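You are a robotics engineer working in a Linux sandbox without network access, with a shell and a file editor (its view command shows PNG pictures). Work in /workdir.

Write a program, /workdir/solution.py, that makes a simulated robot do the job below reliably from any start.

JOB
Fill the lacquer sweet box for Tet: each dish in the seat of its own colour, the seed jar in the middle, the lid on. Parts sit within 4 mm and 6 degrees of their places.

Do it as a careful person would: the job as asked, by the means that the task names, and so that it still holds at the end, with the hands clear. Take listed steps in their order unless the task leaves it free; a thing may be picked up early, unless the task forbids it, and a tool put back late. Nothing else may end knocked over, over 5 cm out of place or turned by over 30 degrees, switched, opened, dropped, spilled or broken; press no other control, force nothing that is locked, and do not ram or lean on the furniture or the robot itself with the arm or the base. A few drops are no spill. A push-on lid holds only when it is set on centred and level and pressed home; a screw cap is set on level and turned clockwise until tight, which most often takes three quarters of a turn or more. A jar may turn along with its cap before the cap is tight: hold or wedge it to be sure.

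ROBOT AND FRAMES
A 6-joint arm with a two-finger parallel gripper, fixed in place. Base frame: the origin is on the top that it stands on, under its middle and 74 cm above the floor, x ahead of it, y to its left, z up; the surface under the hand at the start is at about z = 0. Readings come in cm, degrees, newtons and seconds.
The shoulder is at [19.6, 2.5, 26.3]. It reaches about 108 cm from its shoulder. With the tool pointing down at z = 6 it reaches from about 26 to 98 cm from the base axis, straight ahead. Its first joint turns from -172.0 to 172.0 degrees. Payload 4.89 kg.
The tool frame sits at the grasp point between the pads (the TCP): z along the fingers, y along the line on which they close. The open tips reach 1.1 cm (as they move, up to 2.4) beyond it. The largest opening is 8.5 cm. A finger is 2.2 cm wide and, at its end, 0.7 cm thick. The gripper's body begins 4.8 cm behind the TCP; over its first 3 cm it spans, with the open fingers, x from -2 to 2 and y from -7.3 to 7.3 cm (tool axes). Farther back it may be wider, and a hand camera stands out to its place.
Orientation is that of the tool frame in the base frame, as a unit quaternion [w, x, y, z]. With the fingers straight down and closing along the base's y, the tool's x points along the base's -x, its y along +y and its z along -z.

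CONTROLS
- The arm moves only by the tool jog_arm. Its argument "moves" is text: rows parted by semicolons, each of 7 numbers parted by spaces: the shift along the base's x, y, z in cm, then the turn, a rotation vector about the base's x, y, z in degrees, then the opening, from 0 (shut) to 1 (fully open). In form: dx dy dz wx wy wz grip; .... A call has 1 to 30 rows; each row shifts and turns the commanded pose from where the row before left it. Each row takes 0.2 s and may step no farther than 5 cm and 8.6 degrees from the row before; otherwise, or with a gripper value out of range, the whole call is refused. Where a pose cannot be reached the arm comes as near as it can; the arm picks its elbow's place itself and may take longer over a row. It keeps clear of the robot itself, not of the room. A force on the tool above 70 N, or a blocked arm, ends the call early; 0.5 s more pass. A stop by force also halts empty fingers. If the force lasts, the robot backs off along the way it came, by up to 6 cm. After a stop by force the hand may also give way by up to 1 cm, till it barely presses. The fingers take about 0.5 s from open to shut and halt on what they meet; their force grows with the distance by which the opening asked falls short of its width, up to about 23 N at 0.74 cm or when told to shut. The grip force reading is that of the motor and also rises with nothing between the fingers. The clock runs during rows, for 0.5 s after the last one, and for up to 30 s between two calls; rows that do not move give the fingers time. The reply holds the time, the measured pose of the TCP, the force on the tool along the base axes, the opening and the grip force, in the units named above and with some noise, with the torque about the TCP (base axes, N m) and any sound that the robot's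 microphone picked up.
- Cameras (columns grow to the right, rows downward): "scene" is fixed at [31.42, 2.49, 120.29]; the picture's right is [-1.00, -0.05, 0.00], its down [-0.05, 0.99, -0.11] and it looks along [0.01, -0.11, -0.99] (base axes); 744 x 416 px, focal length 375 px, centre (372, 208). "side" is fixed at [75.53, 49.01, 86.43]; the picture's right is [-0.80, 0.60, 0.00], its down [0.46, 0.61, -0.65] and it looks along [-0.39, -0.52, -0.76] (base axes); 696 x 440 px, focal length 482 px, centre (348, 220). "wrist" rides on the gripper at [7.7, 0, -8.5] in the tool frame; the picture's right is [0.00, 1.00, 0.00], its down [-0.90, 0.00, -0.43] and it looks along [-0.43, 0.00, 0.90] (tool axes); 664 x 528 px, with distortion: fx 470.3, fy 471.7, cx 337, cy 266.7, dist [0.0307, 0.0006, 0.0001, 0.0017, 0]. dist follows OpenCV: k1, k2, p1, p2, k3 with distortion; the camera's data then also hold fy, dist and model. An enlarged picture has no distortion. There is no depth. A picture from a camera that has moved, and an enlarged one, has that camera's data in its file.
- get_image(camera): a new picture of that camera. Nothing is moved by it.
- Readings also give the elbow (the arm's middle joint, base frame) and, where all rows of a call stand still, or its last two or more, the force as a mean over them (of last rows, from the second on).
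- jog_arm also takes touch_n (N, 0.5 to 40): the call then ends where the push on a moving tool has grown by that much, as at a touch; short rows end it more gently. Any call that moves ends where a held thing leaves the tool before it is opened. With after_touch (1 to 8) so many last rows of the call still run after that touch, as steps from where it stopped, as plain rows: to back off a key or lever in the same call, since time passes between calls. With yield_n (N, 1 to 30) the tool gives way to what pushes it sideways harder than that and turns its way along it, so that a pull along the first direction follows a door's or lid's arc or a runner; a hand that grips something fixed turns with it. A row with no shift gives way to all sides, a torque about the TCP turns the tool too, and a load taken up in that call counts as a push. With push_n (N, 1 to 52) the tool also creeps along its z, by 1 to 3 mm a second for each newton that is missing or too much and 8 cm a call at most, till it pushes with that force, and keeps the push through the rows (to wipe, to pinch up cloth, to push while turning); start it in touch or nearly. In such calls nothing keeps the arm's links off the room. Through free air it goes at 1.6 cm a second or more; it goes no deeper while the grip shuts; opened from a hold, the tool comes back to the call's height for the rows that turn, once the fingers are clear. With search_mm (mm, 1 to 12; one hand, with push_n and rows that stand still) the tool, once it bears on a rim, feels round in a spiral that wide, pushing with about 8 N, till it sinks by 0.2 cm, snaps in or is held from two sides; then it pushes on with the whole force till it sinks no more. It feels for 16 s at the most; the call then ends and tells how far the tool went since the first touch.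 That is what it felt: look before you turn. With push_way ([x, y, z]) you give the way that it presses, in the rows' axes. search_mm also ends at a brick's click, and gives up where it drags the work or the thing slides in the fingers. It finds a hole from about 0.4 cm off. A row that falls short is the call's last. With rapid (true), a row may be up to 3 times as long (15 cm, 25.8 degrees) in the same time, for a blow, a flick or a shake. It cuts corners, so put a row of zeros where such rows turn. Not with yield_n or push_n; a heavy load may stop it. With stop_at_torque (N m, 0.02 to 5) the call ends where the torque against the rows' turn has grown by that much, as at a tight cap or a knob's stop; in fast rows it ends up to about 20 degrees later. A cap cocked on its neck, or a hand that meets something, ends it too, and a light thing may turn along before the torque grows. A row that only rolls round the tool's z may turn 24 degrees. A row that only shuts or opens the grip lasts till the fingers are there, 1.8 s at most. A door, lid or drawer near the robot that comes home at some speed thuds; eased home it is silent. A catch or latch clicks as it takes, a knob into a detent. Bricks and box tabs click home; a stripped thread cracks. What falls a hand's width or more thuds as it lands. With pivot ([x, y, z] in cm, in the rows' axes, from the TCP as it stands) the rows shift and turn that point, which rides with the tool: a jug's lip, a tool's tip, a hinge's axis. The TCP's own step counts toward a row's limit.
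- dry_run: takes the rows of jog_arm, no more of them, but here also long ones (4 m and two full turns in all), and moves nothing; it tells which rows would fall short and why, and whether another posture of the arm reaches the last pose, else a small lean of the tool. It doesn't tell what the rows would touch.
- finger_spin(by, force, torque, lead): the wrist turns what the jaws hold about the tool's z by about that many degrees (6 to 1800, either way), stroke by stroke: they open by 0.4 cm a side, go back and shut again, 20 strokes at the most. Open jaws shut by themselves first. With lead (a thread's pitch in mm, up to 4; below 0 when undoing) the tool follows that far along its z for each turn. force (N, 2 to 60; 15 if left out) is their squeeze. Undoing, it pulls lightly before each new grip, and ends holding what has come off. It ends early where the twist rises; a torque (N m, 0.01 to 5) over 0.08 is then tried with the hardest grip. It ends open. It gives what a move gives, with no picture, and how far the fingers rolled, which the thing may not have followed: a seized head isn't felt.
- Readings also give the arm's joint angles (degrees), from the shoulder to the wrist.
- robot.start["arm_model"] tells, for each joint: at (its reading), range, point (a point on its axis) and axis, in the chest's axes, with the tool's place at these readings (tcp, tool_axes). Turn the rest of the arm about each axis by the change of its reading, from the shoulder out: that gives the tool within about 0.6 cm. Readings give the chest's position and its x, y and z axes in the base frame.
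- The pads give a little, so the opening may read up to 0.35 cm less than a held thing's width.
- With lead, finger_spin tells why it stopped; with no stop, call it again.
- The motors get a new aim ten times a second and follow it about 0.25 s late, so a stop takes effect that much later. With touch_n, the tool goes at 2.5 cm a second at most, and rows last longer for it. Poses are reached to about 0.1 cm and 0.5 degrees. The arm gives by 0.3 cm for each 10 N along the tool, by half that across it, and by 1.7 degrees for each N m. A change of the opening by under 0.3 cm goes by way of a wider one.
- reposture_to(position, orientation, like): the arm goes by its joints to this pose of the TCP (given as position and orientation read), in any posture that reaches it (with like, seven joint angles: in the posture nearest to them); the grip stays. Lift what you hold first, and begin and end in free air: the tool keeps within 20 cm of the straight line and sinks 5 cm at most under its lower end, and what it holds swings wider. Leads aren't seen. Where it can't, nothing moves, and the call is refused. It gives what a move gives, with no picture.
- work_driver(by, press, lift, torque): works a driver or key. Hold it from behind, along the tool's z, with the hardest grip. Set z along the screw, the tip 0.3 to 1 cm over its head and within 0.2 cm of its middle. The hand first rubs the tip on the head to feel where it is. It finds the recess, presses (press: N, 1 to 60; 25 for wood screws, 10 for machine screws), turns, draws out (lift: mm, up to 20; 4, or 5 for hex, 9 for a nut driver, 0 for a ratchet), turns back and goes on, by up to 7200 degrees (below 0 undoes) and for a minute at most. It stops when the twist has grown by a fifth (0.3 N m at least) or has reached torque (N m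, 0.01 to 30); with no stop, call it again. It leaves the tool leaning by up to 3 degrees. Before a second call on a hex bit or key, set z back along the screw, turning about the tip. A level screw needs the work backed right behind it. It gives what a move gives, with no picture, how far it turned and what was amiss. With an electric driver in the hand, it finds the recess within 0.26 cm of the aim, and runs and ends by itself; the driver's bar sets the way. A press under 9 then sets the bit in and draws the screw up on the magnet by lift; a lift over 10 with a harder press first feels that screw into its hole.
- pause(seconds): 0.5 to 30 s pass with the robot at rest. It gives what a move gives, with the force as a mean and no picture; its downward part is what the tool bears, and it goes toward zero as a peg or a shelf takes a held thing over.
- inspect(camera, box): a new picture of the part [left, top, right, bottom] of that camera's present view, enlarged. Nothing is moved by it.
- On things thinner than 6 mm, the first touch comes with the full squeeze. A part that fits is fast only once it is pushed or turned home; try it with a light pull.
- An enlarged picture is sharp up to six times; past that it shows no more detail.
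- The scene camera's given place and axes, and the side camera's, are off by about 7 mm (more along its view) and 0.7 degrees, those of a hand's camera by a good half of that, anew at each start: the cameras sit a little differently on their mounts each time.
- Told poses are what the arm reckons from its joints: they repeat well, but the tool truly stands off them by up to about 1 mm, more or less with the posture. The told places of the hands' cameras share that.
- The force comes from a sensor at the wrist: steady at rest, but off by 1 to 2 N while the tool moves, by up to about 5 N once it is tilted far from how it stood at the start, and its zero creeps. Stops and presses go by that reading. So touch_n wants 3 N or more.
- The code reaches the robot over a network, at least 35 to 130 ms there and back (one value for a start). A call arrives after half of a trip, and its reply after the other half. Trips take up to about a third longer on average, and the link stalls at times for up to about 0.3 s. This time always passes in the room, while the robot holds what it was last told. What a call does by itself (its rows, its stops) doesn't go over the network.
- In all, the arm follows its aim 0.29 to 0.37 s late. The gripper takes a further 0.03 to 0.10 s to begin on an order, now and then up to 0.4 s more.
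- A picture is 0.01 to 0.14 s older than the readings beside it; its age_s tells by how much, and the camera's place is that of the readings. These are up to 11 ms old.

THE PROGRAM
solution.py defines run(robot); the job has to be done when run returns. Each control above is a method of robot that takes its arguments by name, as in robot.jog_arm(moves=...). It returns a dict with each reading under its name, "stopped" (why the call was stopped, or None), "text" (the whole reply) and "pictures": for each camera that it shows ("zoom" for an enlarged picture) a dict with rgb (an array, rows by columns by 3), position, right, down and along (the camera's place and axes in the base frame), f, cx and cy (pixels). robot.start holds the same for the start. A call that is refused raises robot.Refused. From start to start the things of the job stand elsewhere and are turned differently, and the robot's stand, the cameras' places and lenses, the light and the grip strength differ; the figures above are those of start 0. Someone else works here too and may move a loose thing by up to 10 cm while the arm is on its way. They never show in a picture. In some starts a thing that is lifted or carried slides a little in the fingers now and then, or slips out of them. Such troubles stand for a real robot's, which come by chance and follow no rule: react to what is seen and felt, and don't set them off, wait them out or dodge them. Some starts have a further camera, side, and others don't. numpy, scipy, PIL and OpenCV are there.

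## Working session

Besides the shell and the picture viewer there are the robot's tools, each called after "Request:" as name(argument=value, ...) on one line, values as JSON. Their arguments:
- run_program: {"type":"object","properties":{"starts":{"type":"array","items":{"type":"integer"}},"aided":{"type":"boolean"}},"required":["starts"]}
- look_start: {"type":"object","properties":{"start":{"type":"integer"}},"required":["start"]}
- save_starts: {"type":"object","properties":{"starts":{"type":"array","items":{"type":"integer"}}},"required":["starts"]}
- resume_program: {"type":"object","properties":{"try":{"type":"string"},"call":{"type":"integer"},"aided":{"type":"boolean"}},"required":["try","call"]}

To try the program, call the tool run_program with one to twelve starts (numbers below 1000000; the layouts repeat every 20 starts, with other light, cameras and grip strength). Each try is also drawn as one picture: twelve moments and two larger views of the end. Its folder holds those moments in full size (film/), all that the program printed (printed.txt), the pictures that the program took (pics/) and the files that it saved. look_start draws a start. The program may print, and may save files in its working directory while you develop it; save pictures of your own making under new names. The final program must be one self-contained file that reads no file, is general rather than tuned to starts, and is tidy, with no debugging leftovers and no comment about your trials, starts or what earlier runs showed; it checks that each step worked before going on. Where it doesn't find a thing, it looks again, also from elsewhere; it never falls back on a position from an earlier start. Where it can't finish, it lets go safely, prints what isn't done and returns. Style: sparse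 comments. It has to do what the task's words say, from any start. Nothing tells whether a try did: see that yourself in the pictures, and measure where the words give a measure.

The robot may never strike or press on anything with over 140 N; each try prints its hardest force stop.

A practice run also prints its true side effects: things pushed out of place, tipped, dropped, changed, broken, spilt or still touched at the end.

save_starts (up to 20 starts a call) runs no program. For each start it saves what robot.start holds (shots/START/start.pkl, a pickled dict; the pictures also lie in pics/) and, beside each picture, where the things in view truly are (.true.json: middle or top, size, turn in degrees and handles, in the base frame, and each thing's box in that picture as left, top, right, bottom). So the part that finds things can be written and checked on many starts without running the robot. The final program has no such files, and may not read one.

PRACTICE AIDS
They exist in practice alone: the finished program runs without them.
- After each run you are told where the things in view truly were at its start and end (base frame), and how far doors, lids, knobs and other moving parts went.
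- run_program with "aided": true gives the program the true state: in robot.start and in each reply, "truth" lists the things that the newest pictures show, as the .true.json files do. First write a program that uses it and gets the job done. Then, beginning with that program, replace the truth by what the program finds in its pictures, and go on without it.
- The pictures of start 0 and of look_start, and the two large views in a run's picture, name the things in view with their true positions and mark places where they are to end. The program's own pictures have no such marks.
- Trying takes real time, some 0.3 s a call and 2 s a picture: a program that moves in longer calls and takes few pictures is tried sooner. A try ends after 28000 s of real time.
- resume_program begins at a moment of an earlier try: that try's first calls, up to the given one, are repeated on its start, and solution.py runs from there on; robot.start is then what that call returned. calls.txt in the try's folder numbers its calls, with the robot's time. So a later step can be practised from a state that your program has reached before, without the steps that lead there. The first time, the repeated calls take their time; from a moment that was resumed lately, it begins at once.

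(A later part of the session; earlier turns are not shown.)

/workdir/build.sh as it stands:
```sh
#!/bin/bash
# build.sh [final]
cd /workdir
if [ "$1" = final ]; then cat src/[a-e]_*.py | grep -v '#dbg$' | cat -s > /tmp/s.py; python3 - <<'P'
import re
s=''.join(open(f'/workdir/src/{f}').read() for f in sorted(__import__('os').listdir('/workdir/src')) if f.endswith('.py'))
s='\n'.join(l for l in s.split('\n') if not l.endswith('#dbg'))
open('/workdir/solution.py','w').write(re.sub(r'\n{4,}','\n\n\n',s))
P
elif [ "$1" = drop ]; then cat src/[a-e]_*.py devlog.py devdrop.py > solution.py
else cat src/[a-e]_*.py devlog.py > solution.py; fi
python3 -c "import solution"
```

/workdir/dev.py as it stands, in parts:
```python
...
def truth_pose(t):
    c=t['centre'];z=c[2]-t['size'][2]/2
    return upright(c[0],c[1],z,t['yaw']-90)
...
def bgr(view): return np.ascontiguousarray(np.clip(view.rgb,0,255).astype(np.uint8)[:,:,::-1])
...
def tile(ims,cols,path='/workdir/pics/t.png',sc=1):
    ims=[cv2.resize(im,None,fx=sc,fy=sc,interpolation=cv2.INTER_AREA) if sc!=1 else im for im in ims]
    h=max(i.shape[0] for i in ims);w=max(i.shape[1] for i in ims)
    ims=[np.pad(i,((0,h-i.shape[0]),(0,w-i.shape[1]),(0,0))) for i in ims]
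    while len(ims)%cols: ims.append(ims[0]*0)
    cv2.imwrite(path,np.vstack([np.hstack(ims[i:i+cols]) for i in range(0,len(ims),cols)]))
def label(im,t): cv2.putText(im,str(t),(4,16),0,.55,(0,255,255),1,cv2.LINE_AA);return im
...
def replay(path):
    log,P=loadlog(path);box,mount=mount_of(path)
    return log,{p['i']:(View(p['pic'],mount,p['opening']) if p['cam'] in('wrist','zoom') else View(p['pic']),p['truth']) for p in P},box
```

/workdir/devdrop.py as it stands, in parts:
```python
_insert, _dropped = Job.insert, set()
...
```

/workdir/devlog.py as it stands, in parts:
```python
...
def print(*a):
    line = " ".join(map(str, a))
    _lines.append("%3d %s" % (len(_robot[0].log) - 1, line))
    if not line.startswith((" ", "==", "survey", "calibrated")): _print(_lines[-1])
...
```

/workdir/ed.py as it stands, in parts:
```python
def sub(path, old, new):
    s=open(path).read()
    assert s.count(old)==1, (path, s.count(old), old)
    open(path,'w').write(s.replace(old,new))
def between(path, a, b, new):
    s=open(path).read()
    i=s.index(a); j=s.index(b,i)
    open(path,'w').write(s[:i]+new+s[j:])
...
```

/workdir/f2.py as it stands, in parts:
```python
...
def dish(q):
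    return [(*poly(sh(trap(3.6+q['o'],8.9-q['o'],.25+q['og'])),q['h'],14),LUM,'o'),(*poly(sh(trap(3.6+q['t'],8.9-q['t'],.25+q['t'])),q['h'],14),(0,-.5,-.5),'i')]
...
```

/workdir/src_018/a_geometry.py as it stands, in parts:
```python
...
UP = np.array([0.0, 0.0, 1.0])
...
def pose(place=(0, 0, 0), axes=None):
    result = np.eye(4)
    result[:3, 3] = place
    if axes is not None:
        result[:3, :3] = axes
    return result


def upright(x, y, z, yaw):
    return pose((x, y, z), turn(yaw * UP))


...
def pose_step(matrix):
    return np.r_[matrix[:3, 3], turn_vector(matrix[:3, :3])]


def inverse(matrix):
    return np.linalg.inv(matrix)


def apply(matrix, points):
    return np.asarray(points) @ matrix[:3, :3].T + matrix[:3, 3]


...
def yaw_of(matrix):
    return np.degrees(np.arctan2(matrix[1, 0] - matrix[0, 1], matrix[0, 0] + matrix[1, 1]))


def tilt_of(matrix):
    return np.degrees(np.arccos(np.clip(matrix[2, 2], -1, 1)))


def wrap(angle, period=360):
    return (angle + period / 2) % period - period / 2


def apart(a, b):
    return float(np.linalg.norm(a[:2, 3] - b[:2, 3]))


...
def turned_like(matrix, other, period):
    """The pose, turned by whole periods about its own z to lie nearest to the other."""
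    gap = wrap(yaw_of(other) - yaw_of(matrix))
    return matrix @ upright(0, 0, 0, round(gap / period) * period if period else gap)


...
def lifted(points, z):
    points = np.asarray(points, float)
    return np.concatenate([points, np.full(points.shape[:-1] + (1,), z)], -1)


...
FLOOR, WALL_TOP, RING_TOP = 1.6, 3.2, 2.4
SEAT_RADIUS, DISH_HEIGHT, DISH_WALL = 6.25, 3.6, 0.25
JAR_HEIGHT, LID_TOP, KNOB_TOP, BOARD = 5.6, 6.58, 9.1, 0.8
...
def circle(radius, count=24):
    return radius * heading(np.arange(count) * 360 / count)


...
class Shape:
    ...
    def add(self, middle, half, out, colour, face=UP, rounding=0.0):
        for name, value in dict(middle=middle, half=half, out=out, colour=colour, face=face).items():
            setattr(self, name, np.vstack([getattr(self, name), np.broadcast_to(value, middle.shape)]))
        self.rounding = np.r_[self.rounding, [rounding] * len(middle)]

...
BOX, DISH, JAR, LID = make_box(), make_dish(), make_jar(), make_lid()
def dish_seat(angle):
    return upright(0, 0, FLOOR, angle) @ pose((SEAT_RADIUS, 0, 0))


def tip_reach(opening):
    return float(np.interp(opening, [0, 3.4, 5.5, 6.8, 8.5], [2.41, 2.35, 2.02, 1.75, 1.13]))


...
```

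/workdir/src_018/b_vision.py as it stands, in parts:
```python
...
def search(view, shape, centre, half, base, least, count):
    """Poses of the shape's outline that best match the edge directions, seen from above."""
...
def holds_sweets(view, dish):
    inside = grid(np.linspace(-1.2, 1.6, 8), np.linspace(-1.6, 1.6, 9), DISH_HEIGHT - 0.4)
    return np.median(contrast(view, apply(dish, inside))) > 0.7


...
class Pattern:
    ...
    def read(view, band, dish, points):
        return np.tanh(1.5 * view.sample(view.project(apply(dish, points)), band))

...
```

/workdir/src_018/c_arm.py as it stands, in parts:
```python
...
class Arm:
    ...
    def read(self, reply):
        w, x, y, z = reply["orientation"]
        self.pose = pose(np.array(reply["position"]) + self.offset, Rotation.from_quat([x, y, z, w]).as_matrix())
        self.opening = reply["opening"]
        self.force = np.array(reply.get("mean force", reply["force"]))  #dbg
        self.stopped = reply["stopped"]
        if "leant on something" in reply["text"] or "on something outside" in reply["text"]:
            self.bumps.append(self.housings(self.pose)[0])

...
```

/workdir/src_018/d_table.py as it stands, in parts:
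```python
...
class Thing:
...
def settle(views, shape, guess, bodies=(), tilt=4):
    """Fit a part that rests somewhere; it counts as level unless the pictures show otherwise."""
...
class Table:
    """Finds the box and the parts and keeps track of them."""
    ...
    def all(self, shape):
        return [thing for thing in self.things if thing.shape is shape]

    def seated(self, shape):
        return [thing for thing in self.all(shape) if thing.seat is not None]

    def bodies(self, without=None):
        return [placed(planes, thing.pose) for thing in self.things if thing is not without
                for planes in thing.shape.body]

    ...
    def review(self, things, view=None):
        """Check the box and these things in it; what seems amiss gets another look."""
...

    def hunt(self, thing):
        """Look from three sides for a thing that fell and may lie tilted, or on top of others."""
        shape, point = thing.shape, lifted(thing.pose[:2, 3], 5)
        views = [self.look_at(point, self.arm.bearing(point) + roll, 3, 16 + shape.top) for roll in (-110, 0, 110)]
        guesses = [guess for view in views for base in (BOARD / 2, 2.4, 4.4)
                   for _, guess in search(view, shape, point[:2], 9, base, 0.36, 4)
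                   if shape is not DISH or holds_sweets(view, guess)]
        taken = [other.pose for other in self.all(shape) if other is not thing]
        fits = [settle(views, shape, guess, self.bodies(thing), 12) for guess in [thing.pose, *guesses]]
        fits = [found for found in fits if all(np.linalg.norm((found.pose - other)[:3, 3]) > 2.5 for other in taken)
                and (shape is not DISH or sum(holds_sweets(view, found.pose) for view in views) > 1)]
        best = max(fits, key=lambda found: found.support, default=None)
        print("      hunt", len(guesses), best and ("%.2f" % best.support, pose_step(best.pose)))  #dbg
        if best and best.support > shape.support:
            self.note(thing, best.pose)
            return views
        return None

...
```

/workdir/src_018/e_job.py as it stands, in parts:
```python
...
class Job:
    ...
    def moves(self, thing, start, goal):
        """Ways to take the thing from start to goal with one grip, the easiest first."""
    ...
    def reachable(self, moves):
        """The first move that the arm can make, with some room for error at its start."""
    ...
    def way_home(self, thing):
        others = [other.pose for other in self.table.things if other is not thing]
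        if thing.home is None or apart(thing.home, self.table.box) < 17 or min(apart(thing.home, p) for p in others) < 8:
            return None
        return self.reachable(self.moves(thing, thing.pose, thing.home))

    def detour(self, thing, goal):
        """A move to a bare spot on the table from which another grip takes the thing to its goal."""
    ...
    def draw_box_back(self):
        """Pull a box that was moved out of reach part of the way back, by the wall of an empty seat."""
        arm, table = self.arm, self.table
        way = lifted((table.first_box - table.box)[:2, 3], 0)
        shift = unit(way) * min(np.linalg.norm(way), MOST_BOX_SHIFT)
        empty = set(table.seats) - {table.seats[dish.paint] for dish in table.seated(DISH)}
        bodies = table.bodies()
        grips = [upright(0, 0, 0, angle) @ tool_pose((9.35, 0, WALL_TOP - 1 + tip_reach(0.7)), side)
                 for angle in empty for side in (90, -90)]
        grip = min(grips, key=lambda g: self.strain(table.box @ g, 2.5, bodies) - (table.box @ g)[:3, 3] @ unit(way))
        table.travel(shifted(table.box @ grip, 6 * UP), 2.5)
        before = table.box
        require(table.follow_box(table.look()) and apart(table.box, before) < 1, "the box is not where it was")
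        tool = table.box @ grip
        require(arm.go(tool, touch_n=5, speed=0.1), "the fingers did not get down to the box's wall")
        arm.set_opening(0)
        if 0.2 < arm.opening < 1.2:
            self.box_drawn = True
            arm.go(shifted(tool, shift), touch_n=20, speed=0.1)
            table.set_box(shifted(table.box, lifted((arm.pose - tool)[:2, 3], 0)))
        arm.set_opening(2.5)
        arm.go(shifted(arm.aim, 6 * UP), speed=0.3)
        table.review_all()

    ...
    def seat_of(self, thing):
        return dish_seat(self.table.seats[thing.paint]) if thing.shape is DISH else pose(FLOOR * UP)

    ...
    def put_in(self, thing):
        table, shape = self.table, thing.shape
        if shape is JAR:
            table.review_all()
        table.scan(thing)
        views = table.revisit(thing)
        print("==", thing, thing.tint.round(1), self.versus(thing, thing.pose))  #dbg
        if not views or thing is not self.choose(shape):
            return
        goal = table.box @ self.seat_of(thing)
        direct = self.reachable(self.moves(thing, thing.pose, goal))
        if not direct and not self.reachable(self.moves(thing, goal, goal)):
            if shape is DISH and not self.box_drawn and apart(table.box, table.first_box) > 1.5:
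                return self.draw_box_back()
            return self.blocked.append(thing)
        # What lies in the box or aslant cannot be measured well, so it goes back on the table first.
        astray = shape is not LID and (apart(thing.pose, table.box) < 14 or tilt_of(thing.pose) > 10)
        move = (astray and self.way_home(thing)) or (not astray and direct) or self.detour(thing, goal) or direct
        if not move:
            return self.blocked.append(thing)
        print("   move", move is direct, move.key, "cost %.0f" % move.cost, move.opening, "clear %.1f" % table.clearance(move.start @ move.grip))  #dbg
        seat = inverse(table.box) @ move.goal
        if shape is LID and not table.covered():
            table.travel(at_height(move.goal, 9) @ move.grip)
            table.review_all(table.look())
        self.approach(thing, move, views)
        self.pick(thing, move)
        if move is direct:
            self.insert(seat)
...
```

```bash
cd /workdir && cat devdrop.py devlog.py dev.py ed.py stats.py; ls runs | tail -20
```

```text
_insert, _dropped = Job.insert, set()
_rng = np.random.default_rng()
def _drop_insert(self, seat):
    thing = self.load
    if str(thing) in _dropped or (thing.shape is DISH and len(_dropped) in (0, 2, 4) and not _dropped.add(str(thing))):
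        return _insert(self, seat)
    _dropped.add(str(thing))
    goal, start = self.table.box @ seat, self.load.pose
    at = self.arm.path(self.arm.pose, goal @ inverse(self.held))
    share = _rng.uniform(0.72, 0.97)
    place = levelled(at(share) @ self.held)
    self.carry_over(place)
    print("DROP", thing, "%.2f" % share, pose_step(inverse(self.table.box) @ self.load.pose))
    self.arm.set_opening(8.5)
    self.check_hold()
Job.insert = _drop_insert

class Logged:
    def __init__(self, robot):
        self._r, self.start, self.Refused, self.log = robot, robot.start, robot.Refused, [("start", {}, robot.start)]
        self.t0 = __import__("time").time()
        self.truth = {t["name"]: t for t in robot.start.get("truth", [])}
    def __getattr__(self, name):
        def call(**kw):
            if len(self.log) > 600 or __import__("time").time() - self.t0 > 2600: raise RuntimeError("practice cap")
            r = getattr(self._r, name)(**kw)
            self.log.append((name, kw, r))
            self.truth.update({t["name"]: t for t in r.get("truth", [])})
            if name == "jog_arm":
                extra = [l for l in r["text"].split("\n") if l.split(":")[0] not in ("time","position","orientation","force","torque","opening","gripper_force","joint angles","elbow","chest position","chest axes","mean force","joints allow a turn about the tool's z of")]
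                extra = [e for e in extra if "changed by as much" not in e]
                if extra: print("   [%d] t=%s" % (len(self.log)-1, r["time"]), r["position"], r["force"], r["opening"], " | ".join(e[:34] if "changed by as much" in e else e[:150] for e in extra))
            return r
        return call

_run, _print, _lines, _robot = run, print, [], []
def print(*a):
    line = " ".join(map(str, a))
    _lines.append("%3d %s" % (len(_robot[0].log) - 1, line))
    if not line.startswith((" ", "==", "survey", "calibrated")): _print(_lines[-1])
def run(robot):
    import pickle, time
    np.set_printoptions(precision=2, suppress=True, linewidth=200, legacy="1.25")
    logged = Logged(robot); _robot[:] = [logged]
    t0 = time.time()
    try:
        _run(logged)
    finally:
        _print("real %.0f s cpu %.0f s" % (time.time() - t0, time.process_time()))
        open("trace.txt", "w").write("\n".join(_lines) + "\n")
        pickle.dump(logged.log, open("log.pkl", "wb"))
import pickle, json, glob, time, sys
exec(''.join(open(f).read() for f in sorted(glob.glob('/workdir/src/[a-d]_*.py'))))
np.set_printoptions(precision=2,suppress=True,linewidth=200)
def truth_pose(t):
    c=t['centre'];z=c[2]-t['size'][2]/2
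    return upright(c[0],c[1],z,t['yaw']-90)
def shape_of(n): return DISH if 'dish' in n else BOX if 'sweet box' in n else JAR if 'jar' in n else LID if 'lid' in n else None
def draw(im,view,shape,m,col=(255,255,0)):
    for a,b,f in zip(apply(m,shape.middle-shape.half*.6),apply(m,shape.middle+shape.half*.6),shape.face@m[:3,:3].T):
        if (view.eye-a)@f>0: cv2.line(im,*[tuple(np.round(view.project(q)*16).astype(int).tolist()) for q in (a,b)],col,1,cv2.LINE_AA,4)
def bgr(view): return np.ascontiguousarray(np.clip(view.rgb,0,255).astype(np.uint8)[:,:,::-1])
def start(s):
    d=pickle.load(open(f'/workdir/shots/{s}/start.pkl','rb'));T={}
    for f in glob.glob(f'/workdir/shots/{s}/pics/*.true.json'):
        for t in json.load(open(f))['things']: T[t['name']]=t
    return d,T
def loadlog(path):
    log=pickle.load(open(glob.glob(f'/workdir/runs/{path}/log.pkl')[0],'rb'));out=[];op=8.5;T={}
    for i,(n,kw,r) in enumerate(log):
        op=r.get('opening',op);T={**T,**{t['name']:t for t in r.get('truth',[])}}
        for cam,p in r.get('pictures',{}).items(): out.append(dict(i=i,cam=cam,pic=p,opening=op,truth=T,fresh=[t['name'] for t in r.get('truth',[])]))
    return log,out
def tile(ims,cols,path='/workdir/pics/t.png',sc=1):
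    ims=[cv2.resize(im,None,fx=sc,fy=sc,interpolation=cv2.INTER_AREA) if sc!=1 else im for im in ims]
    h=max(i.shape[0] for i in ims);w=max(i.shape[1] for i in ims)
    ims=[np.pad(i,((0,h-i.shape[0]),(0,w-i.shape[1]),(0,0))) for i in ims]
    while len(ims)%cols: ims.append(ims[0]*0)
    cv2.imwrite(path,np.vstack([np.hstack(ims[i:i+cols]) for i in range(0,len(ims),cols)]))
def label(im,t): cv2.putText(im,str(t),(4,16),0,.55,(0,255,255),1,cv2.LINE_AA);return im
def mount_of(path):
    import re
    import os
    f=f'/workdir/runs/{path}/trace.txt'
    l=[x for x in open(f if os.path.exists(f) else f.replace('trace','printed')) if 'calibrated' in x][-1]
    a,b=[np.array(x.split(),float) for x in re.findall(r'\[(.*?)\]',l)];return step_pose(a),step_pose(b)
def replay(path):
    log,P=loadlog(path);box,mount=mount_of(path)
    return log,{p['i']:(View(p['pic'],mount,p['opening']) if p['cam'] in('wrist','zoom') else View(p['pic']),p['truth']) for p in P},box
def sub(path, old, new):
    s=open(path).read()
    assert s.count(old)==1, (path, s.count(old), old)
    open(path,'w').write(s.replace(old,new))
def between(path, a, b, new):
    s=open(path).read()
    i=s.index(a); j=s.index(b,i)
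    open(path,'w').write(s[:i]+new+s[j:])
A,B,C,D,J=('src/'+n+'.py' for n in ('a_geometry','b_vision','c_arm','d_table','e_job'))
import sys,re,numpy as np,collections
np.set_printoptions(precision=2,suppress=True,linewidth=200)
S=collections.defaultdict(list)
vec=lambda l:np.array(re.search(r'\[([^\]]*)\]',l)[1].replace(',',' ').split(),float)
for p in sys.argv[1:]:
    who=''
    for l in open(p+'/trace.txt'):
        w=l.split()
        if len(w)<2: continue
        tag=f"{p.split('start')[1]}:{w[0]}"
        if w[1]=='==': who=w[2]
        kind='dish' if who not in('jar','lid') else who
        if w[1] in('still','closed','held'): S[w[1]+' '+kind].append((float(w[2]),tag+who[:3]))
        if w[1]=='box' and w[2]!='elsewhere': S['box'].append((float(w[2]),tag))
        if w[1]=='sits': S['sits '+w[2]].append((float(w[3]),tag))
        if w[1]=='measure': S['measure '+kind].append((float(re.search(r' (\d\.\d\d) ',l)[1]),tag+who[:3]))
        if w[1]=='down':
            z=vec(l)[2];S['down'].append((z,tag+who[:3]))
for k,v in sorted(S.items()):
    v.sort()
    if k=='down': print(k,np.percentile([a for a,_ in v if a<.4],[0,10,50,90,100]),[x for x in v if x[0]>.24 and not .7<x[0]<.95],'~.8:',[t for a,t in v if .7<a<.95])
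    else: print(k,len(v),'median %.2f'%np.median([a for a,_ in v]),v[:4])
015_start13
015_start15
015_start16
015_start17
015_start18
015_start19
016_start14
016_start18
016_start5
016_start9
017_start17
017_start18
017_start2
017_start3
017_start6
018_start18
018_start38
019_start13
019_start15
019_start8
```

```bash
cd /workdir && for s in 13 8; do echo "=== $s"; awk '/DROP/{f=1} f' runs/019_start$s/trace.txt | cut -c1-170 | grep -v -E '^\s*[0-9]+ +(held|levels|still|closed|near|down|box 0|filled)' | tail -45; done
```

```text
=== 13
 87 DROP green dish 0.94 [ -1.12   3.78   6.77   0.41  -0.17 109.4 ]
 88 the green dish slipped from the fingers
 96       hunt 26 ('0.75', array([ 38.79,  -3.97,   2.5 ,   0.  ,   0.  , 108.36]))
 96 == green dish [-8.2 -9.3  0.  -7.7 -9.1 -4.8] ('gree', array([ 0.09, -0.07,  0.1 , -0.64]))
 98    move False (90, 0) cost 23 6.6 clear 44.7
117 == green dish [-10.6 -12.    0.   -9.9 -11.8  -5.9] ('gree', array([ 0.09, -0.05, -0.02, -0.52]))
118    move True (-90, 0) cost 21 6.6 clear 21.8
121       measure green dish 0.80 1.00 [ 0.18 -0.28 -0.53  0.   -0.   -0.03]
140 == pink dish [ -7.5 -15.8 -17.2 -15.8   0.  -15.6] ('pink', array([ 0.04, -0.46, -0.36,  0.29]))
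141    move True (90, 0) cost 17 6.6 clear 11.0
144       measure pink dish 0.94 1.00 [ 0.21 -0.24  0.28 -0.   -0.   -0.39]
162 == yellow dish [-10.9   0.   -8.4 -14.3 -14.2 -13. ] ('yell', array([-0.19, -0.48, -0.49, -0.24]))
163    move True (-90, 0) cost 1 6.6 clear 27.6
166       measure yellow dish 0.92 1.00 [ 0.35  0.37  0.34 -0.   -0.    0.16]
173 DROP yellow dish 0.86 [ 2.28  0.96  6.77  0.16 -0.21 50.34]
174 the yellow dish slipped from the fingers
182       hunt 30 ('0.72', array([42.02, -6.89,  2.54,  0.  , -0.  , 49.82]))
182 == yellow dish [-10.9   0.   -8.4 -14.3 -14.2 -13. ] ('yell', array([ 0.12, -0.09,  0.14, -0.18]))
184    move False (-90, 10) cost 6 6.6 clear 41.6
200 == yellow dish [-16.3   0.  -12.6 -21.4 -21.2 -19.4] ('yell', array([-0.15, -0.5 , -0.46, -0.73]))
201    move True (-90, 0) cost 1 6.6 clear 27.6
204       measure yellow dish 0.92 1.00 [ 0.34  0.35  0.31 -0.    0.    0.19]
222 == white dish [-6. -6. -6. -6. -6.  0.] ('whit', array([ 0.19, -0.14, -0.09, -1.1 ]))
223    move True (90, -10) cost 11 6.6 clear 38.2
226       measure white dish 0.97 1.00 [-0.08  0.02 -0.05  0.   -0.   -0.01]
244 == red dish [  0.  -22.1 -19.2 -22.8 -14.6 -22.5] ('red ', array([ 0.1 , -0.22, -0.22, -0.32]))
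245    move True (90, 0) cost 3 6.6 clear 19.7
248       measure red dish 0.82 1.00 [-0.14 -0.36  0.35 -0.   -0.   -0.18]
255 DROP red dish 0.80 [  7.14  -6.11   6.72   0.05   0.   -36.59]
256 the red dish slipped from the fingers
264       hunt 27 ('0.98', array([ 40.06, -14.79,   0.35,  -0.  ,   0.  , 119.23]))
264 == red dish [  0.  -22.1 -19.2 -22.8 -14.6 -22.5] ('whit', array([ -2.84,  -1.89,  -1.25, 179.23]))
267       spot [ 60.09 -11.9 ]
267       spot [60.52 -9.05]
271       spot [50.36 10.4 ]
271       spot [55.22 11.9 ]
271       spot [ 54.05 -32.41]
271       spot [52.38 13.85]
271       spot [ 50.44 -34.14]
271       spot [ 60.44 -34.16]
272 Not in place: red dish, jar, lid
=== 8
 93 DROP green dish 0.86 [ -8.53  -4.65   6.55  -0.09  -0.05 173.04]
 94 the green dish slipped from the fingers
102       hunt 23 ('0.81', array([  37.95,  -16.67,    3.23,    0.  ,    0.  , -147.34]))
102 == green dish [ -9.9 -10.6   0.  -10.6 -11.7  -9.9] ('gree', array([-0.05, -0.17,  0.03, -0.34]))
104    move False (90, -18) cost 10 6.6 clear 42.0
120 == green dish [-14.9 -15.7   0.  -15.9 -17.6 -14.7] ('gree', array([-0.18, -0.52, -0.28,  0.18]))
121    move True (90, 0) cost 16 6.6 clear 10.8
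124       measure green dish 0.76 1.00 [-0.13 -0.28  0.27 -0.    0.   -0.05]
143 == red dish [  0.  -15.8 -14.2 -16.6 -10.1 -16.2] ('red ', array([-0.04, -0.65, -0.34, -0.39]))
144    move True (-90, 0) cost 3 6.6 clear 26.1
147       measure red dish 0.88 1.00 [-0.38  0.09  0.29  0.    0.    0.16]
174       scan -92.40579511420154 1171
176 == blue dish [-11.5 -11.9 -10.2   0.  -10.5  -9.4] ('blue', array([ 0.01, -0.3 , -0.02, -0.75]))
177    move True (90, -18) cost 15 6.6 clear 15.8
180       measure blue dish 0.93 1.00 [-0.07 -0.05 -0.08  0.   -0.    0.09]
187 DROP blue dish 0.81 [  -4.03  -12.5     6.58    0.12    0.4  -129.32]
188 the blue dish slipped from the fingers
196       hunt 19 ('0.86', array([ 46.05, -21.03,   0.11,  -0.  ,   0.  , -83.12]))
196 == blue dish [-11.5 -11.9 -10.2   0.  -10.5  -9.4] ('blue', array([-0.05, -0.23,  0.11, -0.12]))
197    move True (90, 0) cost 24 6.0 clear 34.0
200       measure blue dish 0.91 1.00 [-0.03  0.09 -0.22  0.   -0.   -0.39]
203 the fingers did not get down to the blue dish
209 == blue dish [-14.1 -14.3 -12.8   0.  -12.4 -10.7] ('blue', array([ 0.08, -0.4 , -0.13, -0.41]))
210    move True (-90, 0) cost 18 6.6 clear 33.9
213       measure blue dish 0.92 1.00 [-0.09  0.08  0.23  1.99 -1.64  0.34]
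231 == white dish [-6.  -5.9 -6.  -6.  -6.   0. ] ('whit', array([ 0.02, -0.24,  0.04,  0.53]))
232    move True (-90, 0) cost 9 6.6 clear 26.0
235       measure white dish 0.97 1.00 [ 0.01 -0.02 -0.1  -0.   -0.   -0.01]
253 == pink dish [ -2.1 -22.5 -23.2 -22.7  -0.3 -22. ] ('pink', array([-0.12, -0.53, -0.31,  0.27]))
254    move True (-90, 0) cost 2 6.6 clear 18.3
257       measure pink dish 0.95 1.00 [ 0.14  0.3   0.2   0.   -0.    0.  ]
264 DROP pink dish 0.92 [  0.94  -7.37   6.59   0.02  -0.56 -59.  ]
265 the pink dish slipped from the fingers
273       hunt 36 ('0.84', array([ 39.09, -15.78,  -1.02,   0.  ,  -0.  ,  99.81]))
273 == pink dish [ -2.1 -22.5 -23.2 -22.7  -0.3 -22. ] ('blue', array([ -3.31,  -1.98,  -2.62, 179.81]))
276       spot [ 61.54 -12.22]
276       spot [ 60.72 -14.99]
276       spot [61.96 -9.37]
276       spot [ 59.53 -17.62]
276       spot [61.98 -6.48]
276       spot [ 57.98 -20.06]
276       spot [61.6  -3.62]
276       spot [ 56.11 -22.26]
277 Not in place: pink dish, jar, lid
```

```bash
cd /workdir && awk '/DROP/{f=1} f' runs/019_start15/trace.txt | cut -c1-170 | grep -v -E '^\s*[0-9]+ +(held|levels|closed|down|box 0|filled)' | tail -90
```

```text
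 86 DROP blue dish 0.74 [  -5.88   -6.13    6.48    0.14    0.47 -168.31]
 87 the blue dish slipped from the fingers
 96       hunt 18 ('0.57', array([  32.22,  -18.76,    4.23,    5.91,    2.95, -145.6 ]))
 96 == blue dish [-12.2 -12.  -11.4   0.  -10.3  -8.4] ('blue', array([2.71, 1.43, 1.52, 0.28]))
 98    move False (90, 0) cost 2 6.6 clear 42.0
101       near ('blue', array([2.53, 1.48, 1.34, 0.51]))
103       still 0.49 1.00
104 the fingers did not get down to the blue dish
114       hunt 13 ('0.64', array([  32.32,  -18.37,    4.56,   12.84,    6.47, -145.91]))
114 == blue dish [-12.2 -12.  -11.4   0.  -10.3  -8.4] ('blue', array([ 2.68,  1.69,  1.83, -0.46]))
117    move False (90, 10) cost 6 6.6 clear 37.2
120       near ('blue', array([2.57, 1.49, 1.53, 0.41]))
122       still 0.54 1.00
123 the fingers did not get down to the blue dish
133       hunt 11 ('0.66', array([  32.33,  -18.34,    4.61,   13.47,    6.6 , -145.68]))
133 == blue dish [-12.2 -12.  -11.4   0.  -10.3  -8.4] ('blue', array([ 2.67,  1.72,  1.87, -1.29]))
135    move False (90, 25) cost 13 6.6 clear 32.9
138       near ('blue', array([ 2.75,  1.74,  2.03, -0.54]))
140       still 0.53 1.00
141 the fingers did not get down to the blue dish
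151       hunt 12 ('0.58', array([  32.11,  -18.86,    4.11,    0.  ,    0.  , -149.32]))
151 == blue dish [-12.2 -12.  -11.4   0.  -10.3  -8.4] ('blue', array([ 2.61,  1.34,  1.41, -0.32]))
153    move False (90, 32) cost 17 6.6 clear 31.7
156       near ('blue', array([ 2.65,  1.33,  1.49, -0.4 ]))
158       still 0.45 1.00
159 the fingers did not get down to the blue dish
169       hunt 12 ('0.59', array([  32.5 ,  -18.46,    4.59,   11.72,    5.72, -149.23]))
169 == blue dish [-12.2 -12.  -11.4   0.  -10.3  -8.4] ('blue', array([ 2.78,  1.54,  1.86, -0.68]))
171    move False (90, 0) cost 17 6.6 clear 40.5
174       near ('blue', array([2.82, 1.53, 1.95, 0.03]))
176       still 0.51 1.00
177 the fingers did not get down to the blue dish
187       hunt 11 ('0.57', array([  32.08,  -18.85,    4.09,    0.  ,    0.  , -148.7 ]))
187 == blue dish [-12.2 -12.  -11.4   0.  -10.3  -8.4] ('blue', array([2.58, 1.35, 1.39, 0.3 ]))
189    move False (90, 10) cost 21 6.6 clear 40.0
192       near ('blue', array([2.64, 1.4 , 1.54, 0.27]))
194       still 0.59 1.00
195 the fingers did not get down to the blue dish
205       hunt 12 ('0.62', array([  32.4 ,  -18.44,    4.52,   11.15,    5.42, -147.71]))
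205 == blue dish [-12.2 -12.  -11.4   0.  -10.3  -8.4] ('blue', array([ 2.68,  1.57,  1.8 , -1.13]))
207    move False (90, 18) cost 25 6.6 clear 35.8
210       near ('blue', array([ 2.71,  1.58,  1.89, -0.54]))
212       still 0.56 1.00
213 the fingers did not get down to the blue dish
219 == yellow dish [-18.9   0.  -14.8 -24.3 -24.4 -22.7] ('yell', array([ 0.08, -0.07, -0.06, -0.19]))
220    move True (-90, 0) cost 10 6.6 clear 27.3
224       measure yellow dish 0.98 1.00 [-0.02 -0.14  0.08 -0.   -0.   -0.16]
224       near ('yell', array([ 0.1 ,  0.09, -0.03, -0.33]))
226       still 0.96 1.00
251       scan -126.14845131906806 1736
253 == pink dish [-11.5 -23.  -24.4 -22.1   0.  -22.7] ('pink', array([ 0.17, -0.16, -0.08,  0.18]))
263       scan -105.76963359210818 1479
265 == red dish [  0.  -15.1 -12.4 -15.6 -10.5 -15.5] ('red ', array([ 0.07, -0.29, -0.28, -0.22]))
266    move True (-90, 0) cost 25 6.6 clear 13.0
269       measure red dish 0.72 1.00 [ 0.37 -0.17  0.17 -0.    0.   -0.02]
269       near ('red ', array([ 0.18,  0.08, -0.03, -0.13]))
271       still 0.86 1.00
276 DROP red dish 0.84 [ 7.42 -5.32  9.6   0.19  0.1  13.89]
277 the red dish slipped from the fingers
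285       hunt 33 ('0.79', array([ 39.22, -19.03,   2.99, -10.19,  -4.77,  14.7 ]))
285 == red dish [  0.  -15.1 -12.4 -15.6 -10.5 -15.5] ('red ', array([ 0.13, -0.04,  0.06,  0.74]))
288       spot [ 52.56 -10.01]
288       spot [51.78 -7.23]
288       spot [ 56.93 -12.62]
288       spot [50.62 -4.58]
288       spot [56.48 -9.2 ]
290       spot [49.11 -2.13]
290       spot [55.55 -5.89]
290       spot [47.26  0.1 ]
292 == white dish [-7.9 -7.7 -7.9 -8.  -7.9  0. ] ('whit', array([ 0.41, -0.38, -0.38,  1.  ]))
293 Not in place: red dish, blue dish, pink dish, white dish, jar, lid
```

```bash
cd /workdir && cat > t40.py <<'E'
from dev import *
ims=[]
for path,lo,hi in (('019_start13',257,264),('019_start8',266,273),('019_start15',88,96)):
    log,V,box=replay(path)
    ks=[k for k in V if lo<=k<=hi][-3:]
    for k in ks:
        v,T=V[k]; im=bgr(v); ims.append(label(im,f'{path} {k}'))
    T=V[ks[-1]][1]
    for n,t in T.items():
        if 'dish' in n or 'box' in n: print(path,n,np.array(t['centre']),t['yaw'],t.get('tilt'))
tile(ims,3,sc=0.8)
E
python3 t40.py
```

```text
019_start13 lacquer sweet box [39.8 -7.5  1.6] 90.0 0
019_start13 blue sweet dish [33.6 -7.5  3.4] -90.0 0
019_start13 red sweet dish [ 53.6 -22.1   1.8] 21.0 180
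019_start13 white sweet dish [ 42.9 -12.9   3.4] 30.0 0
019_start13 green sweet dish [36.6 -2.1  3.4] -150.0 0
019_start13 pink sweet dish [ 36.6 -12.9   3.4] -30.0 0
019_start13 yellow sweet dish [42.9 -2.1  3.4] 150.0 0
019_start8 lacquer sweet box [41.4 -7.5  1.6] -170.0 0
019_start8 blue sweet dish [ 42.4 -13.8   3.4] 10.0 0
019_start8 red sweet dish [40.3 -1.4  3.4] -170.0 0
019_start8 white sweet dish [46.1 -3.5  3.4] 130.0 0
019_start8 green sweet dish [ 36.5 -11.5   3.4] -50.0 0
019_start8 pink sweet dish [47.3 -9.7  3.4] 70.0 0
019_start8 yellow sweet dish [35.6 -5.4  3.4] -110.0 0
019_start15 lacquer sweet box [ 32.2 -14.2   1.6] 93.0 0
019_start15 blue sweet dish [ 29.4 -20.3   4.5] -56.0 59
019_start15 red sweet dish [ 32.3 -52.6   2.6] -178.0 0
019_start15 white sweet dish [ 44.6 -34.6   2.2] -41.0 10
019_start15 green sweet dish [28.8 -8.9  3.4] -147.0 0
019_start15 pink sweet dish [ 19.2 -50.4   2.6] 23.0 0
019_start15 yellow sweet dish [ 30.1 -35.7   2.6] -92.0 0
```

View /workdir/pics/t.png

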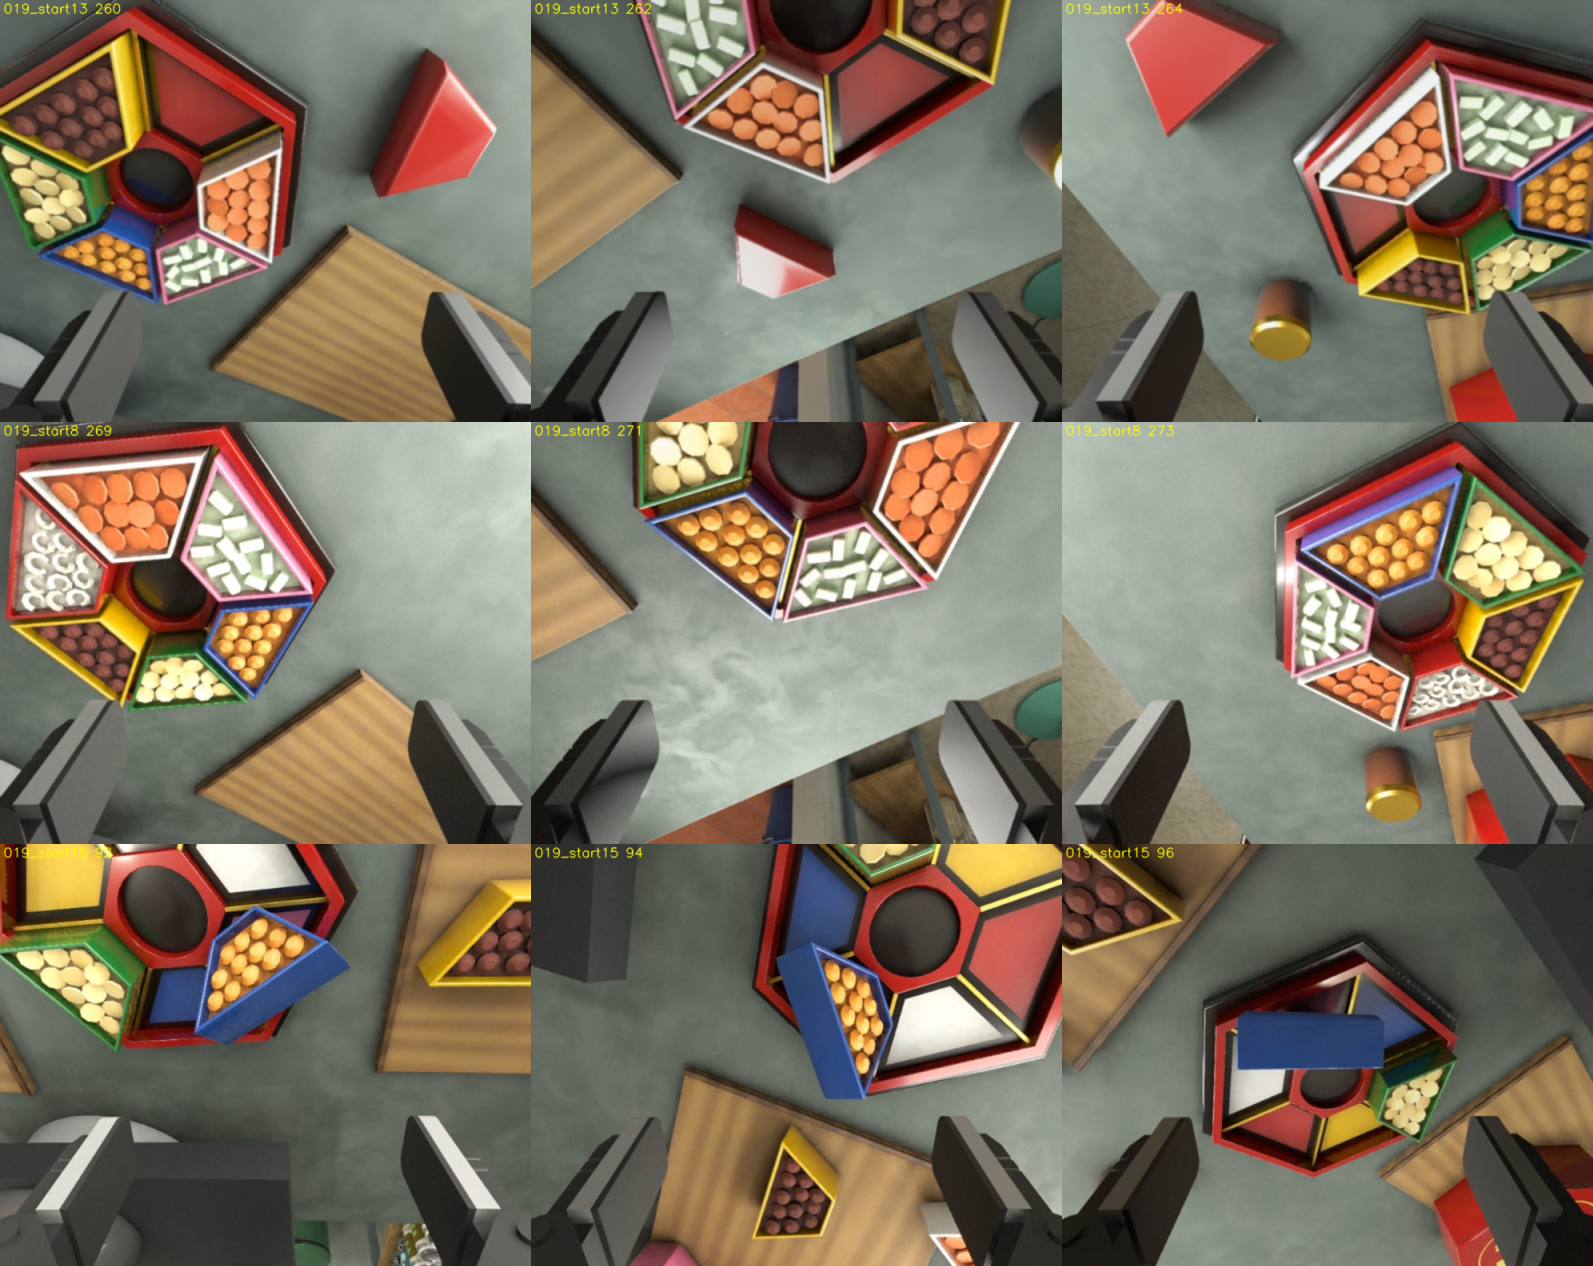

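```bash
cd /workdir && cat > t41.py <<'E'
import pickle,glob,numpy as np,os
np.set_printoptions(precision=1,suppress=True,linewidth=200)
for p in sorted(glob.glob('runs/0*')):
    if p.startswith('runs/019') or not os.path.exists(p+'/log.pkl'): continue
    tr=p+'/trace.txt' if os.path.exists(p+'/trace.txt') else p+'/printed.txt'
    if 'slipped' not in open(tr).read(): continue
    log=pickle.load(open(p+'/log.pkl','rb'))
    prev=None;grab=None
    for i,(n,kw,r) in enumerate(log):
        if n!='jog_arm': continue
        g=float(kw['moves'].split(';')[-1].split()[-1])
        if g==0 and prev is not None:
            if prev[0]!=0: grab=r
            elif prev[1]['opening']>2 and r['opening']<prev[1]['opening']-0.6:
                print(p[5:],i,'open',prev[1]['opening'],'grab',np.array(grab['position']),'from',np.array(prev[1]['position']),'to',np.array(r['position']),'dt %.1f'%(r['time']-grab['time']),str(r['stopped'])[:40])
        prev=(g,r)
E
python3 t41.py
```

```text
012_start2 103 open 5.28 grab [ 34.  -50.9   5.2] from [34.2 -1.8 12.2] to [ 42.5 -25.4  12.3] dt 13.1 stopped in row 14: the held thing left t
012_start4 143 open 5.28 grab [ 21.7 -30.1   5.1] from [ 21.7 -30.1   5.1] to [ 21.7 -30.1  10.7] dt 2.9 stopped in row 8: the held thing left th
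014_start1 245 open 5.28 grab [ 33.9 -36.9   5. ] from [ 33.9 -36.9   5. ] to [ 33.9 -36.9  10.7] dt 3.6 stopped in row 8: the held thing left th
014_start14 190 open 5.28 grab [ 57.  -57.8   4.1] from [ 57.  -57.8   4.1] to [ 57.  -57.8  10.9] dt 3.0 stopped in row 9: the held thing left th
017_start17 263 open 2.77 grab [32.2 26.5 10.4] from [32.2 26.5 10.4] to [32.2 26.5 18.1] dt 2.6 None
017_start18 140 open 5.32 grab [ 31.6 -38.2   5. ] from [ 31.6 -38.2   5. ] to [ 31.6 -38.2  10.6] dt 2.9 stopped in row 8: the held thing left th
017_start18 155 open 5.32 grab [ 31.8 -38.8   4.9] from [ 31.8 -38.8  10.6] to [ 36.6 -27.6  10.6] dt 5.8 stopped in row 14: the held thing left t
017_start18 170 open 5.32 grab [ 36.1 -32.    5. ] from [ 36.1 -32.   10.8] to [ 38.2 -21.2  10.7] dt 5.8 stopped in row 13: the held thing left t
017_start2 63 open 5.31 grab [ 24.8 -41.6   5. ] from [ 24.8 -41.6   5. ] to [ 24.8 -41.7  10.6] dt 2.9 stopped in row 8: the held thing left th
```

```bash
cd /workdir && cat > /tmp/e1.py <<'E'
from ed import *
sub(D,'''    def bodies(self, without=None):''','''    def empty_seats(self):
        return sorted(set(self.seats) - {self.seats[dish.paint] for dish in self.seated(DISH)})

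    def bodies(self, without=None):''')
between(D,'''        guesses = [guess for view in views for base in (BOARD / 2, 2.4, 4.4)''','''        best = max(fits, key=lambda found: found.support, default=None)''',
'''        seats = map(dish_seat, self.empty_seats()) if shape is DISH else [MIDDLE_SEAT]
        guesses = [thing.pose, *(self.box @ seat for seat in seats)]
        guesses += [guess for view in views for base in (BOARD / 2, 2.4, 4.4)
                    for _, guess in search(view, shape, point[:2], 9, base, 0.36, 4)
                    if shape is not DISH or holds_sweets(view, guess)]
        fits = [settle(views, shape, guess, self.bodies(thing), 12) for guess in guesses]
        fits = [found for found in fits if self.has_room(thing, found.pose)
                and (shape is not DISH or sum(holds_sweets(view, found.pose) for view in views) > 1)]
''')
sub(D,'''    def hunt(self, thing):''','''    def has_room(self, thing, matrix):
        """Whether the thing could lie there without being inside the table, the box or another thing."""
        core = apply(matrix, lifted(circle(1.5, 6), thing.shape.top / 2))
        inside = any((core @ planes[:, :3].T < planes[:, 3]).all(1).any() for planes in self.bodies(thing))
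        return matrix[2, 3] > FLOOR * (apart(matrix, self.box) < 10) - 0.6 and not inside

    def hunt(self, thing):''')
sub(A,'''def tip_reach(opening):''','''MIDDLE_SEAT = pose(FLOOR * UP)


def tip_reach(opening):''')
sub(J,'''if thing.shape is DISH else pose(FLOOR * UP)''','''if thing.shape is DISH else MIDDLE_SEAT''')
sub(J,'''        empty = set(table.seats) - {table.seats[dish.paint] for dish in table.seated(DISH)}
''','')
sub(J,'for angle in empty for side','for angle in table.empty_seats() for side')
between(J,'''        goal = table.box @ self.seat_of(thing)
        direct''','''        print("   move"''','''        goal = turned_like(table.box @ self.seat_of(thing), thing.pose, shape.period)
        if shape is not LID and (np.abs(pose_step(inverse(goal) @ thing.pose)) < (0.4, 0.4, 0.35, 3, 3, 4)).all():
            thing.seat, thing.pose = inverse(table.box) @ goal, goal
            table.review([thing])
            return
        move = direct = self.reachable(self.moves(thing, thing.pose, goal))
        if not direct and not self.reachable(self.moves(thing, goal, goal)):
            if shape is DISH and not self.box_drawn and apart(table.box, table.first_box) > 1.5:
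                self.draw_box_back()
                return
        elif shape is not LID and (apart(thing.pose, table.box) < 14 or tilt_of(thing.pose) > 10):
            # What lies in the box or aslant cannot be measured well, so it goes back on the table first.
            move = self.way_home(thing) or self.detour(thing, goal) or direct
        else:
            move = direct or self.detour(thing, goal)
        if not move:
            self.blocked.append(thing)
            return
''')
E
python3 /tmp/e1.py && sed -i 's/^        self.force = np.array(reply.get("mean force", reply\["force"\]))  #dbg/&/' src/c_arm.py && grep -n "def put_in" -A45 src/e_job.py | head -60; cat > t42.py <<'E'
from dev import *
class R: start={'pictures':{}}
for path,lo,hi,who in (('019_start13',257,264,'red'),('019_start8',266,273,'pink'),('019_start13',174,182,'yellow'),('019_start13',88,96,'green'),('019_start8',94,102,'green'),('019_start8',188,196,'blue'),('019_start15',277,285,'red')):
    log,V,box=replay(path)
    ks=[k for k in V if lo<=k<=hi][-3:]
    T=V[ks[-1]][1]
    tb=Table(R,None); tb.box=box
    class Ar:
        def bearing(s,p): return 0
    tb.arm=Ar()
    it=iter([V[k][0] for k in ks]); tb.look_at=lambda *a: next(it)
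    tb.seats=np.arange(0,360,60)
    for n,t in T.items():
        if 'dish' in n and who not in n and abs(t['centre'][2]-3.4)<.1:
            m=truth_pose(t); a=round(wrap(yaw_of(inverse(box)@m))/60)*60%360
            th=Thing(DISH,box@dish_seat(a),seat=dish_seat(a),paint=a//60); tb.things.append(th)
    t=T[who+' sweet dish']
    jog=[r for n,kw,r in log[:lo+1] if n=='jog_arm'][-3]
    th=Thing(DISH,upright(*jog['position'][:2],.4,0)); tb.things.append(th)
    r=tb.hunt(th); print(path,who,bool(r),apply(th.pose,1.8*UP),wrap(yaw_of(th.pose)+90),'true',t['centre'],t['yaw'],t['tilt'])
E
python3 t42.py
```

```text
306:    def put_in(self, thing):
307-        table, shape = self.table, thing.shape
308-        if shape is JAR:
309-            table.review_all()
310-        table.scan(thing)
311-        views = table.revisit(thing)
312-        print("==", thing, thing.tint.round(1), self.versus(thing, thing.pose))  #dbg
313-        if not views or thing is not self.choose(shape):
314-            return
315-        goal = turned_like(table.box @ self.seat_of(thing), thing.pose, shape.period)
316-        if shape is not LID and (np.abs(pose_step(inverse(goal) @ thing.pose)) < (0.4, 0.4, 0.35, 3, 3, 4)).all():
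317-            thing.seat, thing.pose = inverse(table.box) @ goal, goal
318-            table.review([thing])
319-            return
320-        move = direct = self.reachable(self.moves(thing, thing.pose, goal))
321-        if not direct and not self.reachable(self.moves(thing, goal, goal)):
322-            if shape is DISH and not self.box_drawn and apart(table.box, table.first_box) > 1.5:
323-                self.draw_box_back()
324-                return
325-        elif shape is not LID and (apart(thing.pose, table.box) < 14 or tilt_of(thing.pose) > 10):
326-            # What lies in the box or aslant cannot be measured well, so it goes back on the table first.
327-            move = self.way_home(thing) or self.detour(thing, goal) or direct
328-        else:
329-            move = direct or self.detour(thing, goal)
330-        if not move:
331-            self.blocked.append(thing)
332-            return
333-        print("   move", move is direct, move.key, "cost %.0f" % move.cost, move.opening, "clear %.1f" % table.clearance(move.start @ move.grip))  #dbg
334-        seat = inverse(table.box) @ move.goal
335-        if shape is LID and not table.covered():
336-            table.travel(at_height(move.goal, 9) @ move.grip)
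337-            table.review_all(table.look())
338-        self.approach(thing, move, views)
339-        self.pick(thing, move)
340-        if move is direct:
341-            self.insert(seat)
342-        else:
343-            self.set_down(move.goal)
344-            thing.tried.clear()
345-        self.blocked.clear()
346-
347-    def let_go(self):
348-        """Put the load back where it stood, or else down where it is, and raise the hand."""
349-        try:
350-            if self.load and self.load.home is not None:
351-                self.set_down(turned_like(self.load.home, self.load.pose, self.load.shape.period))
      hunt 29 ('0.47', array([  39.58,  -11.91,    4.19,    0.  ,    0.  , -120.59]))
019_start13 red False [ 46.92 -13.4    2.2 ] 90.0 true [53.6, -22.1, 1.8] 21.0 180
      hunt 38 ('0.77', array([ 47.31,  -9.88,   1.65,  -0.  ,   0.  , -20.37]))
019_start8 pink True [47.31 -9.88  3.45] 69.63318921952336 true [47.3, -9.7, 3.4] 70.0 0
      hunt 5 None
019_start13 yellow False [ 25.86 -28.16   2.2 ] 90.0 true [41.9, -6.8, 4.2] 140.0 0
      hunt 17 ('0.30', array([  41.25,  -20.37,    0.31,    0.  ,   -0.  , -120.77]))
019_start13 green False [ 49.23 -19.11   2.2 ] 90.0 true [38.7, -3.9, 4.2] -161.0 0
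      hunt 6 None
019_start8 green False [ 26.54 -50.57   2.2 ] 90.0 true [38.0, -16.5, 5.0] -57.0 0
      hunt 4 None
019_start8 blue False [ 50.1  -50.55   2.2 ] 90.0 true [46.1, -20.8, 1.8] 7.0 0
      hunt 5 ('0.54', array([ 37.86, -13.49,   1.93,  -0.  ,  -0.  ,   2.92]))
019_start15 red True [ 37.86 -13.49   3.73] 92.91671411657137 true [38.9, -18.7, 4.7] 104.0 12
```

```bash
cd /workdir && sed -i "s/jog=\[r for n,kw,r in log\[:lo+1\] if n=='jog_arm'\]\[-3\]/jog=[r for n,kw,r in log[:lo+1] if n=='jog_arm'][-1]/; s/,257,264/,256,264/; s/,266,273/,265,273/" t42.py && python3 t42.py
```

```text
      hunt 29 ('0.47', array([  39.58,  -11.91,    4.19,    0.  ,    0.  , -120.59]))
019_start13 red False [ 46.92 -13.4    2.2 ] 90.0 true [53.6, -22.1, 1.8] 21.0 180
      hunt 38 ('0.77', array([ 47.31,  -9.88,   1.65,  -0.  ,   0.  , -20.34]))
019_start8 pink True [47.31 -9.88  3.45] 69.65951648368295 true [47.3, -9.7, 3.4] 70.0 0
      hunt 34 ('0.69', array([42.02, -6.89,  2.54,  0.  , -0.  , 49.86]))
019_start13 yellow True [42.02 -6.89  4.34] 139.86052880353964 true [41.9, -6.8, 4.2] 140.0 0
      hunt 30 ('0.70', array([ 38.79,  -3.96,   2.5 ,   0.  ,   0.  , 108.45]))
019_start13 green True [38.79 -3.96  4.3 ] -161.54817248812617 true [38.7, -3.9, 4.2] -161.0 0
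      hunt 27 ('0.81', array([  37.94,  -16.67,    3.22,    0.  ,    0.  , -147.34]))
019_start8 green True [ 37.94 -16.67   5.02] -57.342164789801615 true [38.0, -16.5, 5.0] -57.0 0
      hunt 24 ('0.88', array([ 46.05, -21.03,   0.09,  -0.  ,   0.  , -83.14]))
019_start8 blue True [ 46.05 -21.03   1.89] 6.8582103318875625 true [46.1, -20.8, 1.8] 7.0 0
      hunt 38 ('0.79', array([ 39.21, -19.03,   2.99, -10.19,  -4.64,  14.69]))
019_start15 red True [ 39.03 -18.74   4.75] 104.73630762534901 true [38.9, -18.7, 4.7] 104.0 12
```

```bash
cd /workdir && python3 - <<'E'
from ed import *
sub(D,"lifted(circle(1.5, 6), thing.shape.top / 2)","lifted(circle(1.5, 6), thing.shape.top - DISH_HEIGHT / 2)")
sub('devdrop.py','''(thing.shape is DISH and len(_dropped) in (0, 2, 4) and not _dropped.add(str(thing)))''','thing.shape is DISH')
sub('devdrop.py','_rng.uniform(0.72, 0.97)','_rng.uniform(0.6 if thing.shape is LID else 0.75, 0.98)')
E
./build.sh drop
```

```text
(no output)
```

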